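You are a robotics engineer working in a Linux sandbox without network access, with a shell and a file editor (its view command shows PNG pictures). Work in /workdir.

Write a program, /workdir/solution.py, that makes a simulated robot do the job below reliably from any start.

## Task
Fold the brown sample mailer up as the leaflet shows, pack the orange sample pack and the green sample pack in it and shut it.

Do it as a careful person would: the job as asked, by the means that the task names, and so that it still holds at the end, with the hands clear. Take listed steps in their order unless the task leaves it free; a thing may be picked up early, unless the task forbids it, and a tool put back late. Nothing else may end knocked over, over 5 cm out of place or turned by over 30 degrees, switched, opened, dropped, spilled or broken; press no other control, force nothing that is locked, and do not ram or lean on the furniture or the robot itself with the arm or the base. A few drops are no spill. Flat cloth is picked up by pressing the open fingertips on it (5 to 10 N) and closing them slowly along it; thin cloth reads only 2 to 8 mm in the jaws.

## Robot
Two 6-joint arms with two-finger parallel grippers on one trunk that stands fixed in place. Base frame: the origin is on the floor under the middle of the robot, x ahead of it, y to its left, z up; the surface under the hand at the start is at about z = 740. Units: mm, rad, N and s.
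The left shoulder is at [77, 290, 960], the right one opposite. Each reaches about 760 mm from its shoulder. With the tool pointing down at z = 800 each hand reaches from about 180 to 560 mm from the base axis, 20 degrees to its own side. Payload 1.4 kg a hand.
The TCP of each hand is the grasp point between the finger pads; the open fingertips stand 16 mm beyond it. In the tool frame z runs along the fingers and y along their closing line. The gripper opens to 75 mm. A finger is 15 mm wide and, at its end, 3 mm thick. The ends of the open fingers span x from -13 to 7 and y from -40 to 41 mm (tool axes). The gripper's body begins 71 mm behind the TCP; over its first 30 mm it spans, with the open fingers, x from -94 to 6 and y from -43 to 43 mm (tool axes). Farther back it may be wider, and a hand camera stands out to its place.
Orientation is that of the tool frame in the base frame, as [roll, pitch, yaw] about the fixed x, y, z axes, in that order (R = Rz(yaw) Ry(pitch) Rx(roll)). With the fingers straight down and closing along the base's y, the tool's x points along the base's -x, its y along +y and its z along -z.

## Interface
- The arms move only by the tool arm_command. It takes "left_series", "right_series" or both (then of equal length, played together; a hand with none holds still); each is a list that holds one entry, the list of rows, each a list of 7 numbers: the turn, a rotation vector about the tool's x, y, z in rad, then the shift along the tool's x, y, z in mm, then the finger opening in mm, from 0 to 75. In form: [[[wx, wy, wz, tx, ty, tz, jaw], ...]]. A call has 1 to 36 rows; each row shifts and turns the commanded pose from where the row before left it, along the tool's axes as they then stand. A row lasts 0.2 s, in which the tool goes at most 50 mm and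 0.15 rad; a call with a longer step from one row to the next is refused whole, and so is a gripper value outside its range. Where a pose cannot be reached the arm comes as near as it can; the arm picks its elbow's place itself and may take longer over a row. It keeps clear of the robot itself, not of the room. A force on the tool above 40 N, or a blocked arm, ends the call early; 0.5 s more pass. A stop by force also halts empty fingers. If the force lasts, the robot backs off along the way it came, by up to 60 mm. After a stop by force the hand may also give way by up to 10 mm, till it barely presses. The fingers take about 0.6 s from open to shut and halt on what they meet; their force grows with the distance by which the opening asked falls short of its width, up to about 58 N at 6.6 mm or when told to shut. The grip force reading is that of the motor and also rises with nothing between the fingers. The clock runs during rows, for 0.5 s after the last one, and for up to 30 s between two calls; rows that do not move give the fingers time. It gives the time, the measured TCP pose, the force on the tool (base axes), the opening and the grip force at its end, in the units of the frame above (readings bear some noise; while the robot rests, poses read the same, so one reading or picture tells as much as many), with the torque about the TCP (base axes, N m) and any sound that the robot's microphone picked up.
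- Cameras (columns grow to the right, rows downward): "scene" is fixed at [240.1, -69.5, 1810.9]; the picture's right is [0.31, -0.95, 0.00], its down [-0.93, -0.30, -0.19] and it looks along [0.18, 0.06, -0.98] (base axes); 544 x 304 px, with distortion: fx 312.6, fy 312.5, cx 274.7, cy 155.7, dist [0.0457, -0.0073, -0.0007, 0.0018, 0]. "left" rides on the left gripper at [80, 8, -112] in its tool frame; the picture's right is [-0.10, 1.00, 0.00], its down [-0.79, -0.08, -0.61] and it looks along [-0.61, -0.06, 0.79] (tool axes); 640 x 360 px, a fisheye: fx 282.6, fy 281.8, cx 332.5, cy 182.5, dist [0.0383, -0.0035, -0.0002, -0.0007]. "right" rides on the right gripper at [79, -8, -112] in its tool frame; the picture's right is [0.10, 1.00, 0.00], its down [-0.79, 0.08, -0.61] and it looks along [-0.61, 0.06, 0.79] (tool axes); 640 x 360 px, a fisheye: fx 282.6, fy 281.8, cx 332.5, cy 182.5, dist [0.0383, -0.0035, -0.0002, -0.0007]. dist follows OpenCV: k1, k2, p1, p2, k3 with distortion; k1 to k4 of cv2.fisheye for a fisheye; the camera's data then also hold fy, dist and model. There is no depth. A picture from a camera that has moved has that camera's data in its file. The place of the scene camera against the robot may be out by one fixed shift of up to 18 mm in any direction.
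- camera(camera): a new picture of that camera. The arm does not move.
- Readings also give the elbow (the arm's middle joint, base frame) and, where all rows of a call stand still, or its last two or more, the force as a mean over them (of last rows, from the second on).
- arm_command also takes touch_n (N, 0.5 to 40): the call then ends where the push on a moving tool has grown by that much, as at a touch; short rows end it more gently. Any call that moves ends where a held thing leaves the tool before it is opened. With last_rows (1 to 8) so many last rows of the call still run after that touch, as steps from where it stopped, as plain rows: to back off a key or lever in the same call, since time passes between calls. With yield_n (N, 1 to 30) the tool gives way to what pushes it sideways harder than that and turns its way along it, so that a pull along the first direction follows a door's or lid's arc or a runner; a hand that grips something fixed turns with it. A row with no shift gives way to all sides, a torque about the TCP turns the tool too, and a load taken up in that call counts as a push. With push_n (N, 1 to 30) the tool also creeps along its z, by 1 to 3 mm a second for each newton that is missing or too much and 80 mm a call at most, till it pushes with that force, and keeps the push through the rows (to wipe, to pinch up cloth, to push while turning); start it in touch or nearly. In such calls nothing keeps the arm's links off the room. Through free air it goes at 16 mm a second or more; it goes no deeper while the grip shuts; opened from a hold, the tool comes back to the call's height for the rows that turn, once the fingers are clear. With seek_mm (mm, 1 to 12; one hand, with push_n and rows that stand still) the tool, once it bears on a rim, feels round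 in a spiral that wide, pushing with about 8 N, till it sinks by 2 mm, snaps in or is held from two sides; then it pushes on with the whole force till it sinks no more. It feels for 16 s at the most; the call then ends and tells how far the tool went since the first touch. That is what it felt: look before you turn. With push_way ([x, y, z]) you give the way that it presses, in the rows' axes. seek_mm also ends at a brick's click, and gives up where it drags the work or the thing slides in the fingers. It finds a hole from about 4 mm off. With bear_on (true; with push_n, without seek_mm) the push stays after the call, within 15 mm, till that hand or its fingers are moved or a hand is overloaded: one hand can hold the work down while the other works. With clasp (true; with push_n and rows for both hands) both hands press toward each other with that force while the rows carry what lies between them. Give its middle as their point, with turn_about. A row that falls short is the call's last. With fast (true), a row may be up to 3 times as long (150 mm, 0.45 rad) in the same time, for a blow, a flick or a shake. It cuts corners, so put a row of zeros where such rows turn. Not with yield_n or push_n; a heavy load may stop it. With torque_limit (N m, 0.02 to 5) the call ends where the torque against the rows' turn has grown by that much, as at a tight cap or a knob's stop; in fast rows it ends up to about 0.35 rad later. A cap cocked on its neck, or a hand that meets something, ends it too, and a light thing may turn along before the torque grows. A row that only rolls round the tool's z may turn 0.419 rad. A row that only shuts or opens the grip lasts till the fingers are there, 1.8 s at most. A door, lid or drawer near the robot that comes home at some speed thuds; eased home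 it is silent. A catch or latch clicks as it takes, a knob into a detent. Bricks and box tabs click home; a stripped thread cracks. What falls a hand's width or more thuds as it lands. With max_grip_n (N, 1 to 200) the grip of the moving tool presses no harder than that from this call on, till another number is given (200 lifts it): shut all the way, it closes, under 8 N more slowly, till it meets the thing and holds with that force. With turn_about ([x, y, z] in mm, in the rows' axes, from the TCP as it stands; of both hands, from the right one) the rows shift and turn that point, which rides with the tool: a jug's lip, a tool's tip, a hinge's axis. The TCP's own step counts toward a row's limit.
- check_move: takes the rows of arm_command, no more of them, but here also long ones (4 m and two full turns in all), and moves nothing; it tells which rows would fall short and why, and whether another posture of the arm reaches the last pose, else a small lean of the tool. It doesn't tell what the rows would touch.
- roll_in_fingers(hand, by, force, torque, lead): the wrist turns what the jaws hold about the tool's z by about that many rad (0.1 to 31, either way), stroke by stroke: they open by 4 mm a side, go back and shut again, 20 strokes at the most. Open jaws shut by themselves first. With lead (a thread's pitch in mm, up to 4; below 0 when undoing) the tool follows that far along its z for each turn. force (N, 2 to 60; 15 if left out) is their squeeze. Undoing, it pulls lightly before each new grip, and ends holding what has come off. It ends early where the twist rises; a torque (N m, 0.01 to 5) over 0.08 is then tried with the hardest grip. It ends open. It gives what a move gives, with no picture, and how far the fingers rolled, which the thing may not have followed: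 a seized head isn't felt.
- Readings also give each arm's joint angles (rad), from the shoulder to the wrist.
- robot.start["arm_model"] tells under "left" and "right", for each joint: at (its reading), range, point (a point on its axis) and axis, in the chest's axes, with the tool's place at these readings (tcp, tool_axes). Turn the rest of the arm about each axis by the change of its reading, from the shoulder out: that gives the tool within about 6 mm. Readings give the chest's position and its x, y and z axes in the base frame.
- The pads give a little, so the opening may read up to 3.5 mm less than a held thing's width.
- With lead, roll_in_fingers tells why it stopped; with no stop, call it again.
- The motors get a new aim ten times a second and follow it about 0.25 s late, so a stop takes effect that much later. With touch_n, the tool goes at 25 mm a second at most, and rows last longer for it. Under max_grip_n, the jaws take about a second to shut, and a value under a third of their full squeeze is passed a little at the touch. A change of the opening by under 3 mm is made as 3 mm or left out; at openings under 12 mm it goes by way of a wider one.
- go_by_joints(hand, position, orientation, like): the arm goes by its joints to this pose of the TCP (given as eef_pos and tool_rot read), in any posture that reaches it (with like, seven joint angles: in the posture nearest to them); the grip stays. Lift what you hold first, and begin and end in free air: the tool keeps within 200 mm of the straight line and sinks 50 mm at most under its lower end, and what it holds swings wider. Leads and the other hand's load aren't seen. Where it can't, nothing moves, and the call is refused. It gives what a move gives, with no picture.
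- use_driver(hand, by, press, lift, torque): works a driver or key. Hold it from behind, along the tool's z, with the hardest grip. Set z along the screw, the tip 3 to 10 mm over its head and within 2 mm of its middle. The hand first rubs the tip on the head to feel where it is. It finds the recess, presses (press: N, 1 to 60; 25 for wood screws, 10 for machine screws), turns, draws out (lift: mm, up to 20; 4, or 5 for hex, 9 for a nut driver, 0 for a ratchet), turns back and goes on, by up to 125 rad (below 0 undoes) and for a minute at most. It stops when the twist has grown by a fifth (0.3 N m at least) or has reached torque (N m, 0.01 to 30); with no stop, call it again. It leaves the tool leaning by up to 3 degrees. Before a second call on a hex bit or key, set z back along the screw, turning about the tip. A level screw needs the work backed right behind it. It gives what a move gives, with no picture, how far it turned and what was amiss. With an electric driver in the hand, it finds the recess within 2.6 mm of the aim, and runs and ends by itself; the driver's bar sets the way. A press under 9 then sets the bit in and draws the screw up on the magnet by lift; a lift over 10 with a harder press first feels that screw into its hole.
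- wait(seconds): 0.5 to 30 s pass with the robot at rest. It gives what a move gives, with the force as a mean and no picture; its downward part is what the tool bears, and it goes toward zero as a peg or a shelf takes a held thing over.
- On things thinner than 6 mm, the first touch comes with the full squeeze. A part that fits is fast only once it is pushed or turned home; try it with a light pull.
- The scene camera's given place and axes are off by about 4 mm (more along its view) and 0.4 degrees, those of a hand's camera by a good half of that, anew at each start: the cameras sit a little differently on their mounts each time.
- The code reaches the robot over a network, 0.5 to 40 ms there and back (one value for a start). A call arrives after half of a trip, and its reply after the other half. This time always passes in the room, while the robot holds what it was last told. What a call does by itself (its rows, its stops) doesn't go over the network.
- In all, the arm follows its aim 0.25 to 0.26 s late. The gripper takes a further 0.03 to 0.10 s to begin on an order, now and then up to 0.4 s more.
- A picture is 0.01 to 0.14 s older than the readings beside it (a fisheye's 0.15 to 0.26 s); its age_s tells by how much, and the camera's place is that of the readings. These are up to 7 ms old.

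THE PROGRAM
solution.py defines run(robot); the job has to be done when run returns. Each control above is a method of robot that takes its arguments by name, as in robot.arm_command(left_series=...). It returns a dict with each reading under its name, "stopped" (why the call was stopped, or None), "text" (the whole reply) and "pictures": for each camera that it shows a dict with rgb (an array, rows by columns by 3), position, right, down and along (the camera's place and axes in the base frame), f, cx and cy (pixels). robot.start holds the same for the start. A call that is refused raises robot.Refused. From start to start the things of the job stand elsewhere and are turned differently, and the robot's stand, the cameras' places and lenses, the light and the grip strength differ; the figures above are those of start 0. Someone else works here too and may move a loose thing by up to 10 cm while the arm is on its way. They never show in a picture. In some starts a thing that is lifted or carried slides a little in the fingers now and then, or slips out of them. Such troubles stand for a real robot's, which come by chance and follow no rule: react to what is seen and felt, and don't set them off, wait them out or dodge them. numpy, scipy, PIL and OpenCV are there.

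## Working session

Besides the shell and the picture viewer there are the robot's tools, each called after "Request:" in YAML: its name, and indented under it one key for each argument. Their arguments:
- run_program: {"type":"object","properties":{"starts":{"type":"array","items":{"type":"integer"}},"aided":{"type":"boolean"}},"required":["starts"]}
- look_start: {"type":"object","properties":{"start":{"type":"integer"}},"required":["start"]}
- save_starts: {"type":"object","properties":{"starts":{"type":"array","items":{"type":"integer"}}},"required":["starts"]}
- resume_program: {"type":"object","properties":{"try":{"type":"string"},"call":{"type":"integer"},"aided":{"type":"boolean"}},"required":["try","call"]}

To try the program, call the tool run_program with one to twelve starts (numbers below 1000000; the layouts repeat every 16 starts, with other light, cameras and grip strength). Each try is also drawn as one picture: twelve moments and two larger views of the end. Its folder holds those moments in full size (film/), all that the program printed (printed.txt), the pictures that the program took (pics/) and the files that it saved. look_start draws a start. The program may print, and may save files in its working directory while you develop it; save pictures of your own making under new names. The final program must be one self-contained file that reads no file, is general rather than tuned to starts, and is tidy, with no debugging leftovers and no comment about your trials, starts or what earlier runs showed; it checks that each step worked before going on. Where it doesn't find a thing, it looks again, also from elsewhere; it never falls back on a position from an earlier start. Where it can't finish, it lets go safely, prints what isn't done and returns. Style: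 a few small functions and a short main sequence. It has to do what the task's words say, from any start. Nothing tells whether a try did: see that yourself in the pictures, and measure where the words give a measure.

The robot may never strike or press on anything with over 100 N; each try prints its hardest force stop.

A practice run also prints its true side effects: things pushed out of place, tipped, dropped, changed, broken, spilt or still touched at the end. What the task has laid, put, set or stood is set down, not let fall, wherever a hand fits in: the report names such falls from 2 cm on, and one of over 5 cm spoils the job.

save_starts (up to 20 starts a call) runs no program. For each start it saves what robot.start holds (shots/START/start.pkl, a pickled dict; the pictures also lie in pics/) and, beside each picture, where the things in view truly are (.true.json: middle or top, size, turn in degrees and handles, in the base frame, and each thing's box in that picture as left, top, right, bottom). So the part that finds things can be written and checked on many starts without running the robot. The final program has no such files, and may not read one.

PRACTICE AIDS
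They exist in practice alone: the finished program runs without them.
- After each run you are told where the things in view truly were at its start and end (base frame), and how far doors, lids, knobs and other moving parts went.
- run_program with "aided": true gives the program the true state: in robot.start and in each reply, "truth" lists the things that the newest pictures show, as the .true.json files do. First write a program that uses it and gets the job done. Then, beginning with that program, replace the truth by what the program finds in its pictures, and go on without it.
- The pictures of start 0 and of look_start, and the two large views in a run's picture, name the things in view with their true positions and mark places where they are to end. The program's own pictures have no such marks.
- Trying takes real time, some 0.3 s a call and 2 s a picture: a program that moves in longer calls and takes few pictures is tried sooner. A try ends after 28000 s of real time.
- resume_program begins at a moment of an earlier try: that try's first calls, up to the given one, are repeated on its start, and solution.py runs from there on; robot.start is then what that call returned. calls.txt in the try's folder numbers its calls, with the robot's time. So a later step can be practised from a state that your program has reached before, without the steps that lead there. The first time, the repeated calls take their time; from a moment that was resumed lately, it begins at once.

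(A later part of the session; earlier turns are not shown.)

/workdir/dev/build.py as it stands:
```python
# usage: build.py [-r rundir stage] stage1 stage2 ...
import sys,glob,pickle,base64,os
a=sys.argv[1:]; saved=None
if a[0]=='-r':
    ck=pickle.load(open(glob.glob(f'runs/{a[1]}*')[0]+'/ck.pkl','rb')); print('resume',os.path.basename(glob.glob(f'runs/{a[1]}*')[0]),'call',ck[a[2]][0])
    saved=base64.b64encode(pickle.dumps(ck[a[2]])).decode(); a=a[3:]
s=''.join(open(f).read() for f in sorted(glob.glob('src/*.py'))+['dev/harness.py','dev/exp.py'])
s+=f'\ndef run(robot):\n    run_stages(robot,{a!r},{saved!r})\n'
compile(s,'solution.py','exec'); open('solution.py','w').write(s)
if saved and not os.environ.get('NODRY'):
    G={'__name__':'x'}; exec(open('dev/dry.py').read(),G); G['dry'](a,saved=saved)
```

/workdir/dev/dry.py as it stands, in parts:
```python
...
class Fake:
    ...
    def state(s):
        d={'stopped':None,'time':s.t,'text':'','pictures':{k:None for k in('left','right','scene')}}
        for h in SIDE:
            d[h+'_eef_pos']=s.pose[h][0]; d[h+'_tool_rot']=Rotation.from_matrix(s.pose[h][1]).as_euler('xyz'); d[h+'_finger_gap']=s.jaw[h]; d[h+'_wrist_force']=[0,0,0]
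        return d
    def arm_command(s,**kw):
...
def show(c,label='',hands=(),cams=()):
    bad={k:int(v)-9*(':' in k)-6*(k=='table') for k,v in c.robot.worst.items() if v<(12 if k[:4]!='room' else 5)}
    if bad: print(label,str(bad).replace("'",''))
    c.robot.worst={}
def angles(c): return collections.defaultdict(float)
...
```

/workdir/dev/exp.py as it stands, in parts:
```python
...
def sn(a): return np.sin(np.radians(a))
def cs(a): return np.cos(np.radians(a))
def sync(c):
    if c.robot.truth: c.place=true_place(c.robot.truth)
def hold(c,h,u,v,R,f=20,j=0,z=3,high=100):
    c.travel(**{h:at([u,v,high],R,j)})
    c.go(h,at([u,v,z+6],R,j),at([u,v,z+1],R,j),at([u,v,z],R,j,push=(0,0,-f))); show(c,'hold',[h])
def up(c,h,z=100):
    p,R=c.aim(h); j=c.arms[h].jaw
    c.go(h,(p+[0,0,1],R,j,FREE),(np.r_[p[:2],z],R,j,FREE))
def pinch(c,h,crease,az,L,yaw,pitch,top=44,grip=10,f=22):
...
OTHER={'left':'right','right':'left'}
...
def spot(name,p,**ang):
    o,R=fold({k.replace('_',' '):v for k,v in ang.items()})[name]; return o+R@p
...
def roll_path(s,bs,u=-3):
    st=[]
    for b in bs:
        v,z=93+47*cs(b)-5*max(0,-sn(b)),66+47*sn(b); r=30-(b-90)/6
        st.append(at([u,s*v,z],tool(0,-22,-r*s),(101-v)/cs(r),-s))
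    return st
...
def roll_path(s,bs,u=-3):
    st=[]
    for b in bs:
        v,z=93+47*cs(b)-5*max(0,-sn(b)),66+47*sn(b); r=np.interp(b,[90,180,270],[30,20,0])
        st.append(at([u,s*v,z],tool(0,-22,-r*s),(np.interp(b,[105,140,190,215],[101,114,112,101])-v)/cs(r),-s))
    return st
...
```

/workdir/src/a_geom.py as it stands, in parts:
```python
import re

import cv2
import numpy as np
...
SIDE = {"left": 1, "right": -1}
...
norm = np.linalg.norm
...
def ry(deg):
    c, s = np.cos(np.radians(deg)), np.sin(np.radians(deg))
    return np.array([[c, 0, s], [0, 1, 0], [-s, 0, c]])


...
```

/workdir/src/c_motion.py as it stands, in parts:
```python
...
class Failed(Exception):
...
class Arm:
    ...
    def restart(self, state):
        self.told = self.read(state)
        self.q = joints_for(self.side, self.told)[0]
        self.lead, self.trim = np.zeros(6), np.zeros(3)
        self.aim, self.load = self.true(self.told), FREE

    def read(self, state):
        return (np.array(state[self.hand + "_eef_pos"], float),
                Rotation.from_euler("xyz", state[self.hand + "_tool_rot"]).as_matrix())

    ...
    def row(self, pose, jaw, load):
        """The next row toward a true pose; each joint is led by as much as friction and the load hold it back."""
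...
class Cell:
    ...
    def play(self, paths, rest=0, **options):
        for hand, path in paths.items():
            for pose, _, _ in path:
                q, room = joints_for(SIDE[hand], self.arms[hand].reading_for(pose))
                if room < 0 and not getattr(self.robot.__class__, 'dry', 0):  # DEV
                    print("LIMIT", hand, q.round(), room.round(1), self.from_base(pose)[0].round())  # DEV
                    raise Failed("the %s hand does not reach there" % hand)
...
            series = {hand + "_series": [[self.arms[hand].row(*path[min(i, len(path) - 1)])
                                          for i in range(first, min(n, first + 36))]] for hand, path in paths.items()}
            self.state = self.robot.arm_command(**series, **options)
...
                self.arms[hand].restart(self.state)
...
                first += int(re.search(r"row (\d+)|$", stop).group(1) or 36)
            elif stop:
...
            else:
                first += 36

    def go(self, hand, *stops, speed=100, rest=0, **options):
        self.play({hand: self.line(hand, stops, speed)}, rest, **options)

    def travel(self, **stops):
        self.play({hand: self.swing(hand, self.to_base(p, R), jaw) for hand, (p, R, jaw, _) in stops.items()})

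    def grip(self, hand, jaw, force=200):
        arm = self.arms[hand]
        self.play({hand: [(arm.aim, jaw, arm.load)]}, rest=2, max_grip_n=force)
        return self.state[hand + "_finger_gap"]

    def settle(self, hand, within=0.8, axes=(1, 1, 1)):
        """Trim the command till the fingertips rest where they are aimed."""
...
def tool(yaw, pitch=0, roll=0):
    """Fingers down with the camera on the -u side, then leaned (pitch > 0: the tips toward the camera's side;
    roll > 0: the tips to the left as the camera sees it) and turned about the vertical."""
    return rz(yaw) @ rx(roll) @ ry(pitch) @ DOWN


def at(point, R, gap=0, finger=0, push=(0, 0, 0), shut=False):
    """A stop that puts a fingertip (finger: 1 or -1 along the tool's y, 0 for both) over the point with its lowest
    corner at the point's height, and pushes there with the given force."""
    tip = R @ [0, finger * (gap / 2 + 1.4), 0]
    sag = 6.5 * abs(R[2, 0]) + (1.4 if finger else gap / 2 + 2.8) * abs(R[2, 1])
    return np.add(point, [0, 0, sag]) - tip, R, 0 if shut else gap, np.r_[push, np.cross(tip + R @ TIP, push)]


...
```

Request:
resume_program:
  try: "042_start15"
  call: 180
  aided: true

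```text
start 15: the program ran to its end; ended at 315 s after 17 calls; force stops 0; side effects: sample mailer right side is still touched; sample mailer right inner is still touched; sample mailer left front ear is still touched; sample mailer left back ear is still touched; picture: runs/044_start15/film.png
truly, at the start (base frame, mm): brown sample mailer middle [391.0, 93.0, 741.0], turned -108.0 degrees; orange sample pack middle [458.0, 483.0, 749.0], turned 11.0 degrees; brown sample mailer inside top [394.0, 92.0, 743.0], turned -108.0 degrees; green sample pack middle [363.0, -279.0, 749.0], turned 155.0 degrees; brown sample mailer right inner wall middle [331.0, -96.0, 741.0], turned to 0.0 degrees (shut 90.0, open 0.0); brown sample mailer right wall top middle [341.0, -64.0, 741.0], turned to 0.0 degrees (shut 90.0, open 0.0); brown sample mailer right outer wall middle [352.0, -31.0, 741.0], turned to 0.0 degrees (shut 90.0, open 0.0); brown sample mailer left front ear middle [340.0, 238.0, 741.0], turned to -0.0 degrees (shut 90.0, open 0.0); brown sample mailer right front ear middle [266.0, 4.0, 741.0], turned to -0.0 degrees (shut 90.0, open 0.0); brown sample mailer right back ear middle [441.0, -51.0, 741.0], turned to 0.0 degrees (shut 90.0, open 0.0); brown sample mailer left outer wall middle [430.0, 217.0, 741.0], turned to 0.0 degrees (shut 90.0, open 0.0); brown sample mailer front wall middle [302.0, 121.0, 741.0], turned to 0.0 degrees (shut 90.0, open 0.0); brown sample mailer left wall top middle [440.0, 251.0, 741.0], turned to 0.0 degrees (shut 90.0, open 0.0); brown sample mailer left inner wall middle [451.0, 283.0, 741.0], turned to 0.0 degrees (shut 90.0, open 0.0); brown sample mailer right lid wing middle [534.0, -68.0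, 741.0], turned to 0.0 degrees (shut 90.0, open 0.0); brown sample mailer left back ear middle [515.0, 183.0, 741.0], turned to 0.0 degrees (shut 90.0, open 0.0)
truly, at the end (base frame, mm): brown sample mailer middle [394.0, 25.0, 741.0], turned -95.0 degrees; orange sample pack middle [458.0, 483.0, 749.0], turned 11.0 degrees; brown sample mailer inside top [398.0, 24.0, 743.0], turned -95.0 degrees; green sample pack middle [363.0, -279.0, 749.0], turned 155.0 degrees; brown sample mailer right inner wall middle [386.0, -64.0, 778.0], turned to 121.8 degrees (shut 90.0, open 0.0); brown sample mailer right outer wall middle [385.0, -73.0, 773.0], turned to 90.4 degrees (shut 90.0, open 0.0); brown sample mailer right wall top middle [385.0, -70.0, 807.0], turned to 51.4 degrees (shut 90.0, open 0.0); brown sample mailer right front ear middle [348.0, -66.0, 775.0], turned to 89.9 degrees (shut 90.0, open 0.0); brown sample mailer right back ear middle [422.0, -73.0, 774.0], turned to 90.0 degrees (shut 90.0, open 0.0); brown sample mailer left front ear middle [364.0, 117.0, 775.0], turned to 101.6 degrees (shut 90.0, open 0.0); brown sample mailer left back ear middle [440.0, 115.0, 774.0], turned to 92.3 degrees (shut 90.0, open 0.0); brown sample mailer left outer wall middle [406.0, 154.0, 742.0], turned to 0.1 degrees (shut 90.0, open 0.0); brown sample mailer left lid wing middle [468.0, 128.0, 865.0], turned to 14.7 degrees (shut 90.0, open 0.0); brown sample mailer front wall middle [329.0, 31.0, 772.0], turned to 82.9 degrees (shut 90.0, open 0.0); brown sample mailer back wall middle [459.0, 19.0, 773.0], turned to 84.5 degrees (shut 90.0, open 0.0); brown sample mailer right lid wing middle [453.0, -92.0, 865.0], turned to 0.0 degrees (shut 90.0, open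 0.0)
truly, parts that move: brown sample mailer right inner wall turns from 90 (shut) to 0 (open) degrees: 0 at the start, 0 to 131.9 on the way, 121.8 at the end; brown sample mailer right wall top turns from 90 (shut) to 0 (open) degrees: 0 at the start, 0 to 51.4 on the way, 51.4 at the end; brown sample mailer right outer wall turns from 90 (shut) to 0 (open) degrees: 0 at the start, 0 to 90.4 on the way, 90.4 at the end; brown sample mailer left front ear turns from 90 (shut) to 0 (open) degrees: -0 at the start, -0 to 101.6 on the way, 101.6 at the end; brown sample mailer right front ear turns from 90 (shut) to 0 (open) degrees: -0 at the start, -0 to 90 on the way, 89.9 at the end; brown sample mailer right back ear turns from 90 (shut) to 0 (open) degrees: 0 at the start, 0 to 90 on the way, 90 at the end; brown sample mailer left outer wall turns from 90 (shut) to 0 (open) degrees: 0 at the start, 0 to 0.2 on the way, 0.1 at the end; brown sample mailer front wall turns from 90 (shut) to 0 (open) degrees: 0 at the start, 0 to 82.9 on the way, 82.9 at the end
== half(c,'right') call 180 t 298.1
183 90: L[-3.8 63.1 54.4] e[-8.1 0.6 -2.6] f[-1 1 15] g23/0 |box [0. 0.1 0. ] z0 t0| Ro=80 Rt=2 Ri=20 F=82 B=84 LFe=99 RFe=87 LBe=89 RBe=88 Lw=14
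185 half: R[ -0.4 -74.5 60.3] e[2.6 6.1 4.1] f[-4 -2 2] g70/0 |box [0. 0.1 0. ] z0 t0| Ro=90 Rt=14 Ri=73 F=82 B=84 LFe=99 RFe=90 LBe=90 RBe=90 Lw=14
186 after half(c,'right'): |box [0. 0.1 0. ] z0 t0| Ro=90 Rt=14 Ri=73 F=82 B=84 LFe=99 RFe=90 LBe=90 RBe=90 Lw=14
== finish(c,'right') call 186 t 308.1
188 195: R[ 0.3 -74.3 51.3] e[3.3 5.1 4.7] f[-2 -1 3] g67/1 |box [0. 0. 0.] z0 t0| Ro=90 Rt=13 Ri=87 F=82 B=84 LFe=99 RFe=89 LBe=90 RBe=89 Lw=14
190 210: R[ 0.5 -74. 42. ] e[3.5 3.9 3.5] f[-3 -2 2] g55/0 |box [0. 0. 0.] z1 t0| Ro=90 Rt=11 Ri=104 F=82 B=84 LFe=99 RFe=89 LBe=90 RBe=89 Lw=14
192 225: R[ 0.8 -77.6 35.1] e[3.8 2.4 3.9] f[-2 -3 2] g46/0 |box [-0.2 0.8 -0.2] z0 t0| Ro=90 Rt=10 Ri=118 F=82 B=84 LFe=100 RFe=89 LBe=91 RBe=89 Lw=14
194 240: R[ 1.2 -81.8 29.6] e[4.2 2.7 4. ] f[-1 -1 3] g36/0 |box [-0.5 1.2 -0.2] z0 t0| Ro=89 Rt=10 Ri=131 F=82 B=84 LFe=101 RFe=89 LBe=92 RBe=89 Lw=14
196 255: R[ 1.2 -86.6 27.2] e[4.2 3.3 4.9] f[-1 0 7] g25/2 |box [-0.5 1.2 -0.2] z0 t0| Ro=90 Rt=24 Ri=130 F=82 B=84 LFe=101 RFe=89 LBe=92 RBe=90 Lw=14
  [call 197 stopped: stopped in row 1 (right hand): the held thing left the tool; the commanded pose is now the measured one]
Traceback (most recent call last):
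  File "solution.py", line 554, in run_stages
    eval(name if '(' in name else name+'(c)')
    ~~~~^^^^^^^^^^^^^^^^^^^^^^^^^^^^^^^^^^^^^
  File "<string>", line 1, in <module>
  File "solution.py", line 851, in finish
    c.go(h,*roll_path(s,(a,)),speed=50); show(c,a,[h],[h])
    ~~~~^^^^^^^^^^^^^^^^^^^^^^^^^^^^^^^
  File "solution.py", line 411, in go
    self.play({hand: self.line(hand, stops, speed)}, rest, **options)
    ~~~~~~~~~^^^^^^^^^^^^^^^^^^^^^^^^^^^^^^^^^^^^^^^^^^^^^^^^^^^^^^^^
  File "solution.py", line 408, in play
    raise Failed("a move was stopped: %s" % (self.state["stopped"] or "out of reach"))
<run_path>.Failed: a move was stopped: stopped in row 1 (right hand): the held thing left the tool; the commanded pose is now the measured one
```

```bash
cd /workdir && python3 - <<'E'
s=open('src/c_motion.py').read()
a=s.index("        n = max(map(len, paths.values())) + rest"); b=s.index("    def go(self, hand")
s=s[:a]+'''        first, n = 0, max(map(len, paths.values())) + rest
        while first < n:
            series = {hand + "_series": [[self.arms[hand].row(*path[min(i, len(path) - 1)])
                                          for i in range(first, min(n, first + 36))]] for hand, path in paths.items()}
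            self.state = self.robot.arm_command(**series, **options)
            stop = self.state["stopped"] or ("out of reach" if "out of reach" in self.state["text"] else "")
            for hand in paths if stop else ():
                self.arms[hand].restart(self.state)
            if "left the tool" in stop:
                first += int(re.search(r"row (\\d+)|$", stop).group(1) or 36)
            elif stop:
                raise Failed("a move was stopped: " + stop)
            else:
                first += 36

'''+s[b:]
open('src/c_motion.py','w').write(s)
s=open('src/a_geom.py').read()
open('src/a_geom.py','w').write("import re\n\n"+s)
E
cat >> dev/exp.py <<'E'
def finish(c,h):
    s=SIDE[h]; sync(c)
    c.go(h,*roll_path(s,range(195,271,15)),speed=50); show(c,270,[h],[h])
    c.grip(h,0,15); show(c,'squeezed',[h],[h])
    c.grip(h,0,30); show(c,'squeezed',[h],[h])
    c.go(h,at([-3,95*s,10],tool(0,-22)),speed=20); show(c,'down',[h],[h])
    print(c.robot.check_move(right_series=[[[0,0,0,0,0,0,10]]])['text'])
    c.grip(h,25); show(c,'open',[h],[h])
E
python3 dev/build.py -r 044 "half(c,'right')" "finish(c,'right')" 2>&1 | grep -e room -e body -e arm -e Error -e table -e resume
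```

```text
resume 044_start15 call 186
AttributeError: 'Fake' object has no attribute 'check_move'
```

Request:
resume_program:
  try: "044_start15"
  call: 186
  aided: true

```text
start 15: the program ran to its end; ended at 317 s after 12 calls; force stops 0; side effects: sample mailer right inner is still touched; sample mailer left front ear is still touched; sample mailer left back ear is still touched; picture: runs/045_start15/film.png
truly, at the start (base frame, mm): brown sample mailer middle [391.0, 93.0, 741.0], turned -108.0 degrees; orange sample pack middle [458.0, 483.0, 749.0], turned 11.0 degrees; brown sample mailer inside top [394.0, 92.0, 743.0], turned -108.0 degrees; green sample pack middle [363.0, -279.0, 749.0], turned 155.0 degrees; brown sample mailer right inner wall middle [331.0, -96.0, 741.0], turned to 0.0 degrees (shut 90.0, open 0.0); brown sample mailer right wall top middle [341.0, -64.0, 741.0], turned to 0.0 degrees (shut 90.0, open 0.0); brown sample mailer right outer wall middle [352.0, -31.0, 741.0], turned to 0.0 degrees (shut 90.0, open 0.0); brown sample mailer left front ear middle [340.0, 238.0, 741.0], turned to -0.0 degrees (shut 90.0, open 0.0); brown sample mailer right front ear middle [266.0, 4.0, 741.0], turned to -0.0 degrees (shut 90.0, open 0.0); brown sample mailer right back ear middle [441.0, -51.0, 741.0], turned to 0.0 degrees (shut 90.0, open 0.0); brown sample mailer left outer wall middle [430.0, 217.0, 741.0], turned to 0.0 degrees (shut 90.0, open 0.0); brown sample mailer front wall middle [302.0, 121.0, 741.0], turned to 0.0 degrees (shut 90.0, open 0.0); brown sample mailer left wall top middle [440.0, 251.0, 741.0], turned to 0.0 degrees (shut 90.0, open 0.0); brown sample mailer left inner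 wall middle [451.0, 283.0, 741.0], turned to 0.0 degrees (shut 90.0, open 0.0); brown sample mailer right lid wing middle [534.0, -68.0, 741.0], turned to 0.0 degrees (shut 90.0, open 0.0); brown sample mailer left back ear middle [515.0, 183.0, 741.0], turned to 0.0 degrees (shut 90.0, open 0.0)
truly, at the end (base frame, mm): brown sample mailer middle [394.0, 24.0, 741.0], turned -95.0 degrees; orange sample pack middle [458.0, 483.0, 749.0], turned 11.0 degrees; brown sample mailer inside top [398.0, 24.0, 743.0], turned -95.0 degrees; green sample pack middle [363.0, -279.0, 749.0], turned 155.0 degrees; brown sample mailer right outer wall middle [386.0, -74.0, 773.0], turned to 89.8 degrees (shut 90.0, open 0.0); brown sample mailer right inner wall middle [387.0, -62.0, 779.0], turned to 116.9 degrees (shut 90.0, open 0.0); brown sample mailer right front ear middle [348.0, -67.0, 775.0], turned to 89.5 degrees (shut 90.0, open 0.0); brown sample mailer right wall top middle [386.0, -71.0, 807.0], turned to 50.4 degrees (shut 90.0, open 0.0); brown sample mailer right back ear middle [423.0, -74.0, 774.0], turned to 89.6 degrees (shut 90.0, open 0.0); brown sample mailer left front ear middle [365.0, 119.0, 775.0], turned to 97.4 degrees (shut 90.0, open 0.0); brown sample mailer left back ear middle [440.0, 115.0, 774.0], turned to 90.1 degrees (shut 90.0, open 0.0); brown sample mailer left outer wall middle [406.0, 154.0, 742.0], turned to 0.1 degrees (shut 90.0, open 0.0); brown sample mailer left lid wing middle [468.0, 128.0, 865.0], turned to 14.7 degrees (shut 90.0, open 0.0); brown sample mailer front wall middle [329.0, 30.0, 772.0], turned to 82.9 degrees (shut 90.0, open 0.0); brown sample mailer back wall middle [459.0, 18.0, 773.0], turned to 84.6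 degrees (shut 90.0, open 0.0); brown sample mailer lid middle [464.0, 18.0, 864.0], turned to 3.5 degrees (shut 90.0, open 0.0)
truly, parts that move: brown sample mailer right inner wall turns from 90 (shut) to 0 (open) degrees: 0 at the start, 0 to 121.6 on the way, 116.9 at the end; brown sample mailer right wall top turns from 90 (shut) to 0 (open) degrees: 0 at the start, 0 to 59.6 on the way, 50.4 at the end; brown sample mailer right outer wall turns from 90 (shut) to 0 (open) degrees: 0 at the start, 0 to 90.4 on the way, 89.8 at the end; brown sample mailer left front ear turns from 90 (shut) to 0 (open) degrees: -0 at the start, -0 to 102 on the way, 97.4 at the end; brown sample mailer right front ear turns from 90 (shut) to 0 (open) degrees: -0 at the start, -0 to 90 on the way, 89.5 at the end; brown sample mailer right back ear turns from 90 (shut) to 0 (open) degrees: 0 at the start, 0 to 90 on the way, 89.6 at the end; brown sample mailer left outer wall turns from 90 (shut) to 0 (open) degrees: 0 at the start, 0 to 0.1 on the way, 0.1 at the end; brown sample mailer front wall turns from 90 (shut) to 0 (open) degrees: 0 at the start, 0 to 82.9 on the way, 82.9 at the end
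== finish(c,'right') call 186 t 308.1
  [call 187 stopped: stopped in row 6 (right hand): the held thing left the tool; the commanded pose is now the measured one]
188 270: R[ 3. -92.1 25.7] e[0. 0. 0.] f[ 1 -1 2] g13/2 |box [ 0.2 2. -0. ] z0 t0| Ro=90 Rt=51 Ri=121 F=82 B=84 LFe=102 RFe=89 LBe=92 RBe=90 Lw=14
190 squeezed: R[ 3.4 -93. 25.8] e[ 0.3 -0.9 0.1] f[ 0 1 -1] g9/13 |box [ 0.5 2.2 -0.2] z0 t0| Ro=90 Rt=57 Ri=121 F=82 B=84 LFe=101 RFe=90 LBe=92 RBe=90 Lw=14
192 squeezed: R[ 3.4 -93.2 25.8] e[ 0.3 -1.1 0.1] f[0 1 0] g8/37 |box [ 0.5 2.2 -0.2] z1 t0| Ro=90 Rt=58 Ri=121 F=82 B=84 LFe=101 RFe=89 LBe=92 RBe=89 Lw=14
194 down: R[ 1.5 -94.6 21.2] e[4.5 0.4 8.8] f[-6 -2 29] g8/37 |box [0.2 2.2 0. ] z1 t0| Ro=90 Rt=59 Ri=120 F=82 B=84 LFe=101 RFe=89 LBe=92 RBe=89 Lw=14
every row is in reach
197 open: R[ -1.1 -91.9 12. ] e[ 1.9 3.1 -0.4] f[0 1 1] g25/1 |box [0. 0.8 0. ] z0 t0| Ro=89 Rt=50 Ri=116 F=82 B=84 LFe=97 RFe=89 LBe=90 RBe=89 lid=3 Lw=14
198 after finish(c,'right'): |box [0. 0.8 0. ] z0 t0| Ro=89 Rt=50 Ri=116 F=82 B=84 LFe=97 RFe=89 LBe=90 RBe=89 lid=3 Lw=14
```

```bash
cd /workdir && cat > dev/tidy.py <<'E'
import ast,sys
s=open('dev/exp.py').read(); t=ast.parse(s); last={}
for n in t.body: last[n.name if isinstance(n,ast.FunctionDef) else ast.unparse(n)]=ast.get_source_segment(s,n)
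for k in sys.argv[1:]: last.pop(k)
open('dev/exp.py','w').write('\n'+'\n'.join(last.values())+'\n')
E
cat >> dev/exp.py <<'E'
def inner_pinches(c):
    for h,s in SIDE.items(): pinch(c,h,(-10,161*s),90*s,66.8,0,-8,38,11,24)
def anchor(c,h):
    hold(c,h,-8,-35*SIDE[h],tool(0,-18),20,70,high=130); sync(c)
def ears(c,h):
    s=SIDE[h]; R=tool(-75*s,-50); c.angles.update({'left wing':15,'lid':5,'back':70}); up(c,h,110); c.travel(**{h:at([-30,170*s,110],R)}); anchor(c,OTHER[h])
    for wall,k in (('front',-1),('back',1)):
        name=h+' '+wall+' ear'
        P=lambda e,r,dz=0: at(spot(name,[k*np.interp(e,[0,70],[88,80]),s*(94.8+r),-4],**{wall:69,name:e})+[0,0,dz],ry(-np.interp(e,[-20,30],[0,18])*(k>0))@R)
        c.go(h,P(10,85,25),P(-22,75,10),P(-25,50))
        c.go(h,*[P(e,np.interp(e,[20,80,150],[47,35,48])) for e in range(-20,151,10)],speed=70)
        c.go(h,*[P(e,48) for e in range(130,49,-20)],P(40,90,20)); c.angles[name]=70
    show(c,'out',[],[h]); up(c,h)
def flap(s,a,r): return at([-3,s*(101+r*cs(a)),r*sn(a)],tool(0,-22,-s*np.interp(a,[0,30,90],[40,50,30])))
def crease_side(c,h):
    s=SIDE[h]; c.travel(**{h:flap(s,30,165)}); c.go(h,flap(s,1.5,142),flap(s,1.5,112),speed=60)
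    c.go(h,*[flap(s,a,np.interp(a,[20,90],[112,70])) for a in range(5,111,5)],speed=80); show(c,'up',[h],[h])
    c.go(h,*[flap(s,a,np.interp(a,[50,110],[105,80])) for a in range(100,39,-10)]); show(c,'out',[h],[h]); c.angles.update({h+' outer':49,h+' rim':16})
def creases(c):
    crease_side(c,'right'); c.go('right',flap(-1,40,170),flap(-1,60,180)); up(c,'left',110); c.travel(left=flap(1,45,165)); anchor(c,'right'); crease_side(c,'left'); up(c,'right',130)
def rails(c,h):
    s=SIDE[h]; R=tool(81*s,50); o=OTHER[h]; sync(c); c.angles[h+' outer']=10
    c.travel(**{h:at([-60,190*s,180],tool(0),75)}); c.travel(**{h:at([-30,130*s,170],R,75)}); c.go(h,at([0,130*s,110],R,75))
    for k in (1,-1):
        N=lambda u,z,f=0: at([4+k*u,85*s,z],ry(9*k)@R,75,-s*k,(0,0,-f))
        c.go(h,N(48,85),N(48,72)); c.go(h,N(48,65,5),N(26,60,5),N(34,80),speed=40); show(c,'nudge',[h],[h,o]); sync(c)
    c.go(h,at([5,82*s,85],R,75),at([5,82*s,74],R,75)); c.settle(h,1.0)
    c.go(h,at([5,82*s,64],R,75),at([5,82*s,64],R,75,0,(0,0,-8)),speed=30); c.go(o,*[flap(-s,a,112) for a in (50,60,70,80)]); show(c,'on',[h],[h,o])
    for j,v,z in ((55,76,61),(36,68,56),(18,62,51)):
        c.go(h,at([5,v*s,z],R,j,0,(0,0,-12)),speed=10); show(c,j,[h],[o])
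def roll(c,h):
    s=SIDE[h]; sync(c); c.go(h,flap(s,90,112))
    for a in range(105,256,30):
        c.go(h,*roll_path(s,(a,a+15)),speed=50); show(c,a+15,[h],[h])
        if norm(c.state[h+'_wrist_force'])>25: return
    c.grip(h,0,15); show(c,'squeezed',[h],[h]); c.grip(h,25); show(c,'open',[h],[h])
E
python3 dev/tidy.py side half finish span on; python3 dev/build.py -r 023 drag inner_pinches front0 back1 back2 front1 "ears(c,'left')" "ears(c,'right')" creases "rails(c,'right')" "roll(c,'left')" 2>&1 | grep -e room -e body -e arm -e Error -e table -e resume -e cam
```

```text
resume 023_start15 call 34
150 {rooml: 3}
out {lfin:left front ear: -4, lfin:left back ear: -3, lfin:left wing: 2, arm: -49}
out {rfin:right front ear: -4, rfin:right back ear: -3, arm: -24}
up {arm: -28}
out {arm: -19}
up {arm: -36}
out {arm: -25}
```

```bash
cd /workdir && ls && ls dev src && cat dev/exp.py
```

```text
dev
pics
runs
shots
solution.py
src
start0
v
dev:
base0.py
bot.py
build.py
c1.py
c2.py
c3.py
c4.py
c5.py
cam.py
colS.pkl
crop.py
dry.py
exp.py
exp_old.py
fit0.py
harness.py
k1.py
k2.py
kin.py
load.py
model.py
mont.py
obs.pkl
p.sh
q.py
t1.py
t10.py
t11.py
t2.py
t3.py
t4.py
t5.py
t6.py
t7.py
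t8.py
t9.py
tidy.py

src:
a_geom.py
b_mailer.py
b_vision.py
c_motion.py

def begin(c):
    park(c,'left','right')
    pic=c.picture('scene'); place,score=find_blank(pic,given_pose(pic))
    c.place=true_place(c.robot.truth); c.place_weight=np.array([3,3,1])
    calibrate(c); print()
def sn(a): return np.sin(np.radians(a))
def cs(a): return np.cos(np.radians(a))
def sync(c):
    if c.robot.truth: c.place=true_place(c.robot.truth)
def hold(c,h,u,v,R,f=20,j=0,z=3,high=100):
    c.travel(**{h:at([u,v,high],R,j)})
    c.go(h,at([u,v,z+6],R,j),at([u,v,z+1],R,j),at([u,v,z],R,j,push=(0,0,-f))); show(c,'hold',[h])
def up(c,h,z=100):
    p,R=c.aim(h); j=c.arms[h].jaw
    c.go(h,(p+[0,0,1],R,j,FREE),(np.r_[p[:2],z],R,j,FREE))
def pinch(c,h,crease,az,L,yaw,pitch,top=44,grip=10,f=22):
    sync(c); d=np.array([cs(az),sn(az),0]); s=int(np.sign(tool(yaw)[:,1]@d)); j=min(75,L+11); o=np.array([*crease,0.]); Z=np.array([0,0,1.])
    T=lambda r:tool(yaw,pitch-max(r,0)*0.3,s*r); R=T(-3)
    park(c,OTHER[h]); c.travel(**{h:at(o+d*(L+8)+80*Z,R,j,s)}); c.go(h,at(o+d*(L+8)+4*Z,R,j,s),max_grip_n=200); c.settle(h,1.0)
    c.go(h,at(o+d*(L+7),R,j,s),at(o+d*(L+1.5),R,j,s,-2*Z),speed=15)
    c.go(h,at(o+d*(L-j-1.5)+3*Z,R,j,-s,-f*Z),speed=25)
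    g=c.grip(h,0,grip); show(c,'shut',[h])
    c.go(h,*[at(o-d*(1.5+4*max(0,1-r/30))+3*Z,T(r),L+3-r/8,-s,-f*Z,True) for r in np.linspace(0,top,7)],speed=40); show(c,'rolled',[h],[h])
    c.go(h,at(o-d*1.5+3*Z,T(top),L,-s,-8*Z,True)); c.go(h,at(o-d*1.5+4*Z,T(top),75,-s),rest=2,max_grip_n=200)
    c.go(h,at(o+d*L/2+70*Z,R,75)); show(c,'up',[h])
def back1(c):
    sync(c); h='right'; v=-15; T=lambda r:tool(90,-25,r)
    c.go(h,at([-106,v,30],T(-12),75,1),at([-106,v,12],T(-12),75,1,(0,0,-3)),at([-106,v,3],T(-12),75,1,(0,0,-12)),speed=50); show(c,'seesaw',[h])
    L=lambda r:tool(0,-24,-r); c.travel(left=at([200,190,70],L(55))); c.go('left',at([200,165,4],L(55)),at([200,122,4],L(55)),speed=80); show(c,'under',['left'],['left'])
    c.go('left',at([200,100,25],L(70)),at([198,72,55],L(84)),speed=60); show(c,'deep',['left'],['left'])
    c.go(h,at([-30,v,3],T(0),75,-1,(0,0,-18)),at([-30,v,3],T(22),75,-1,(0,0,-24)),speed=40); show(c,'held',[h],['left'])
    h='left'
    for a0,a1 in ((25,50),(50,80)):
        c.go(h,*[back_arc(a) for a in range(a0,a1+1,5)],speed=90); show(c,a1,[h],[h])
    c.go(h,*[back_arc(a) for a in range(75,20,-10)],speed=150); show(c,'out',[h],[h])
def back_arc(a,r=145): return at([61.5+r*cs(a),72,r*sn(a)],tool(0,-24+min(a,100)/10,-84))
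def back2(c):
    up(c,'right',60); hold(c,'right',-20,-157,tool(0,-20,25),22,high=60); sync(c); h='left'
    for a0,a1 in ((25,100),(100,130),(130,150)):
        c.go(h,*[back_arc(a) for a in range(a0,a1+1,5)],speed=120); show(c,a1,[h],[h])
    c.go(h,*[back_arc(a) for a in range(145,54,-10)],speed=150); show(c,'out',[h],[h]); c.go(h,at([140,180,130],tool(0,-25,-70))); c.angles.update(back=73); up(c,'right',60)
OTHER={'left':'right','right':'left'}
def inner_pinches(c):
    for h,s in SIDE.items(): pinch(c,h,(-10,161*s),90*s,66.8,0,-8,38,11,24)
def spot(name,p,**ang):
    o,R=fold({k.replace('_',' '):v for k,v in ang.items()})[name]; return o+R@p
def ears(c,h):
    s=SIDE[h]; R=tool(-75*s,-50); c.angles.update({'left wing':15,'lid':5,'back':70}); up(c,h,110); c.travel(**{h:at([-30,170*s,110],R)}); anchor(c,OTHER[h])
    for wall,k in (('front',-1),('back',1)):
        name=h+' '+wall+' ear'
        P=lambda e,r,dz=0: at(spot(name,[k*np.interp(e,[0,70],[88,80]),s*(94.8+r),-4],**{wall:69,name:e})+[0,0,dz],ry(-np.interp(e,[-20,30],[0,18])*(k>0))@R)
        c.go(h,P(10,85,25),P(-22,75,10),P(-25,50))
        c.go(h,*[P(e,np.interp(e,[20,80,150],[47,35,48])) for e in range(-20,151,10)],speed=70)
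        c.go(h,*[P(e,48) for e in range(130,49,-20)],P(40,90,20)); c.angles[name]=70
    show(c,'out',[],[h]); up(c,h)
def front0(c): pinch(c,'right',(-61.5,35),180,62.5,90,-14,45,12,25)
def front1(c):
    sync(c); h='right'; v=-25; R=tool(90,-35,-12)
    c.travel(right=at([-135,v,50],R),left=at([0,200,130],tool(-90,-35)))
    hold(c,'left',15,45,tool(-90,-35),22,high=70); sync(c)
    def arc(a,f=5):
        w=np.clip((a-60)/40,0,1); r=62-14*w
        return at([-61.5-r*cs(a)-4*sn(a),v,max(1,1.5+r*sn(a)-14*(1-w)-2*cs(a)*w)],R,push=f*np.array([1-w+w*sn(a),0,w*cs(a)]))
    c.go(h,at([-131,v,2],R)); c.go(h,*[arc(a) for a in np.arange(10,146,5)],speed=40); show(c,'over',[h])
    c.go(h,*[(arc(a)[0]-[8,0,-8],R,0,FREE) for a in np.arange(145,55,-10)],speed=80); show(c,'out',[h],[h]); c.angles.update(front=73)
    up(c,h); up(c,'left')
def rails(c,h):
    s=SIDE[h]; R=tool(81*s,50); o=OTHER[h]; sync(c); c.angles[h+' outer']=10
    c.travel(**{h:at([-60,190*s,180],tool(0),75)}); c.travel(**{h:at([-30,130*s,170],R,75)}); c.go(h,at([0,130*s,110],R,75))
    for k in (1,-1):
        N=lambda u,z,f=0: at([4+k*u,85*s,z],ry(9*k)@R,75,-s*k,(0,0,-f))
        c.go(h,N(48,85),N(48,72)); c.go(h,N(48,65,5),N(26,60,5),N(34,80),speed=40); show(c,'nudge',[h],[h,o]); sync(c)
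    c.go(h,at([5,82*s,85],R,75),at([5,82*s,74],R,75)); c.settle(h,1.0)
    c.go(h,at([5,82*s,64],R,75),at([5,82*s,64],R,75,0,(0,0,-8)),speed=30); c.go(o,*[flap(-s,a,112) for a in (50,60,70,80)]); show(c,'on',[h],[h,o])
    for j,v,z in ((55,76,61),(36,68,56),(18,62,51)):
        c.go(h,at([5,v*s,z],R,j,0,(0,0,-12)),speed=10); show(c,j,[h],[o])
def crease_side(c,h):
    s=SIDE[h]; c.travel(**{h:flap(s,30,165)}); c.go(h,flap(s,1.5,142),flap(s,1.5,112),speed=60)
    c.go(h,*[flap(s,a,np.interp(a,[20,90],[112,70])) for a in range(5,111,5)],speed=80); show(c,'up',[h],[h])
    c.go(h,*[flap(s,a,np.interp(a,[50,110],[105,80])) for a in range(100,39,-10)]); show(c,'out',[h],[h]); c.angles.update({h+' outer':49,h+' rim':16})
def know(c):
    for k in ('scene','left','right'):
        c.picture(k); A=angles(c)
        for n in PANELS:
            w=n.split(); key={'front':'F','back':'B','tuck':'T'}.get(n,n) if len(w)==1 else w[0][0].upper()+{'front':'Fe','back':'Be','wing':'w','outer':'o','rim':'t','inner':'i'}[w[1]]
            if key in A: c.angles[n]=A[key]
    sync(c)
def roll(c,h):
    s=SIDE[h]; sync(c); c.go(h,flap(s,90,112))
    for a in range(105,256,30):
        c.go(h,*roll_path(s,(a,a+15)),speed=50); show(c,a+15,[h],[h])
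        if norm(c.state[h+'_wrist_force'])>25: return
    c.grip(h,0,15); show(c,'squeezed',[h],[h]); c.grip(h,25); show(c,'open',[h],[h])
def roll_path(s,bs,u=-3):
    st=[]
    for b in bs:
        v,z=93+47*cs(b)-5*max(0,-sn(b)),66+47*sn(b); r=np.interp(b,[90,180,270],[30,20,0])
        st.append(at([u,s*v,z],tool(0,-22,-r*s),(np.interp(b,[105,140,190,215],[101,114,112,101])-v)/cs(r),-s))
    return st
def anchor(c,h):
    hold(c,h,-8,-35*SIDE[h],tool(0,-18),20,70,high=130); sync(c)
def flap(s,a,r): return at([-3,s*(101+r*cs(a)),r*sn(a)],tool(0,-22,-s*np.interp(a,[0,30,90],[40,50,30])))
def creases(c):
    crease_side(c,'right'); c.go('right',flap(-1,40,170),flap(-1,60,180)); up(c,'left',110); c.travel(left=flap(1,45,165)); anchor(c,'right'); crease_side(c,'left'); up(c,'right',130)
```

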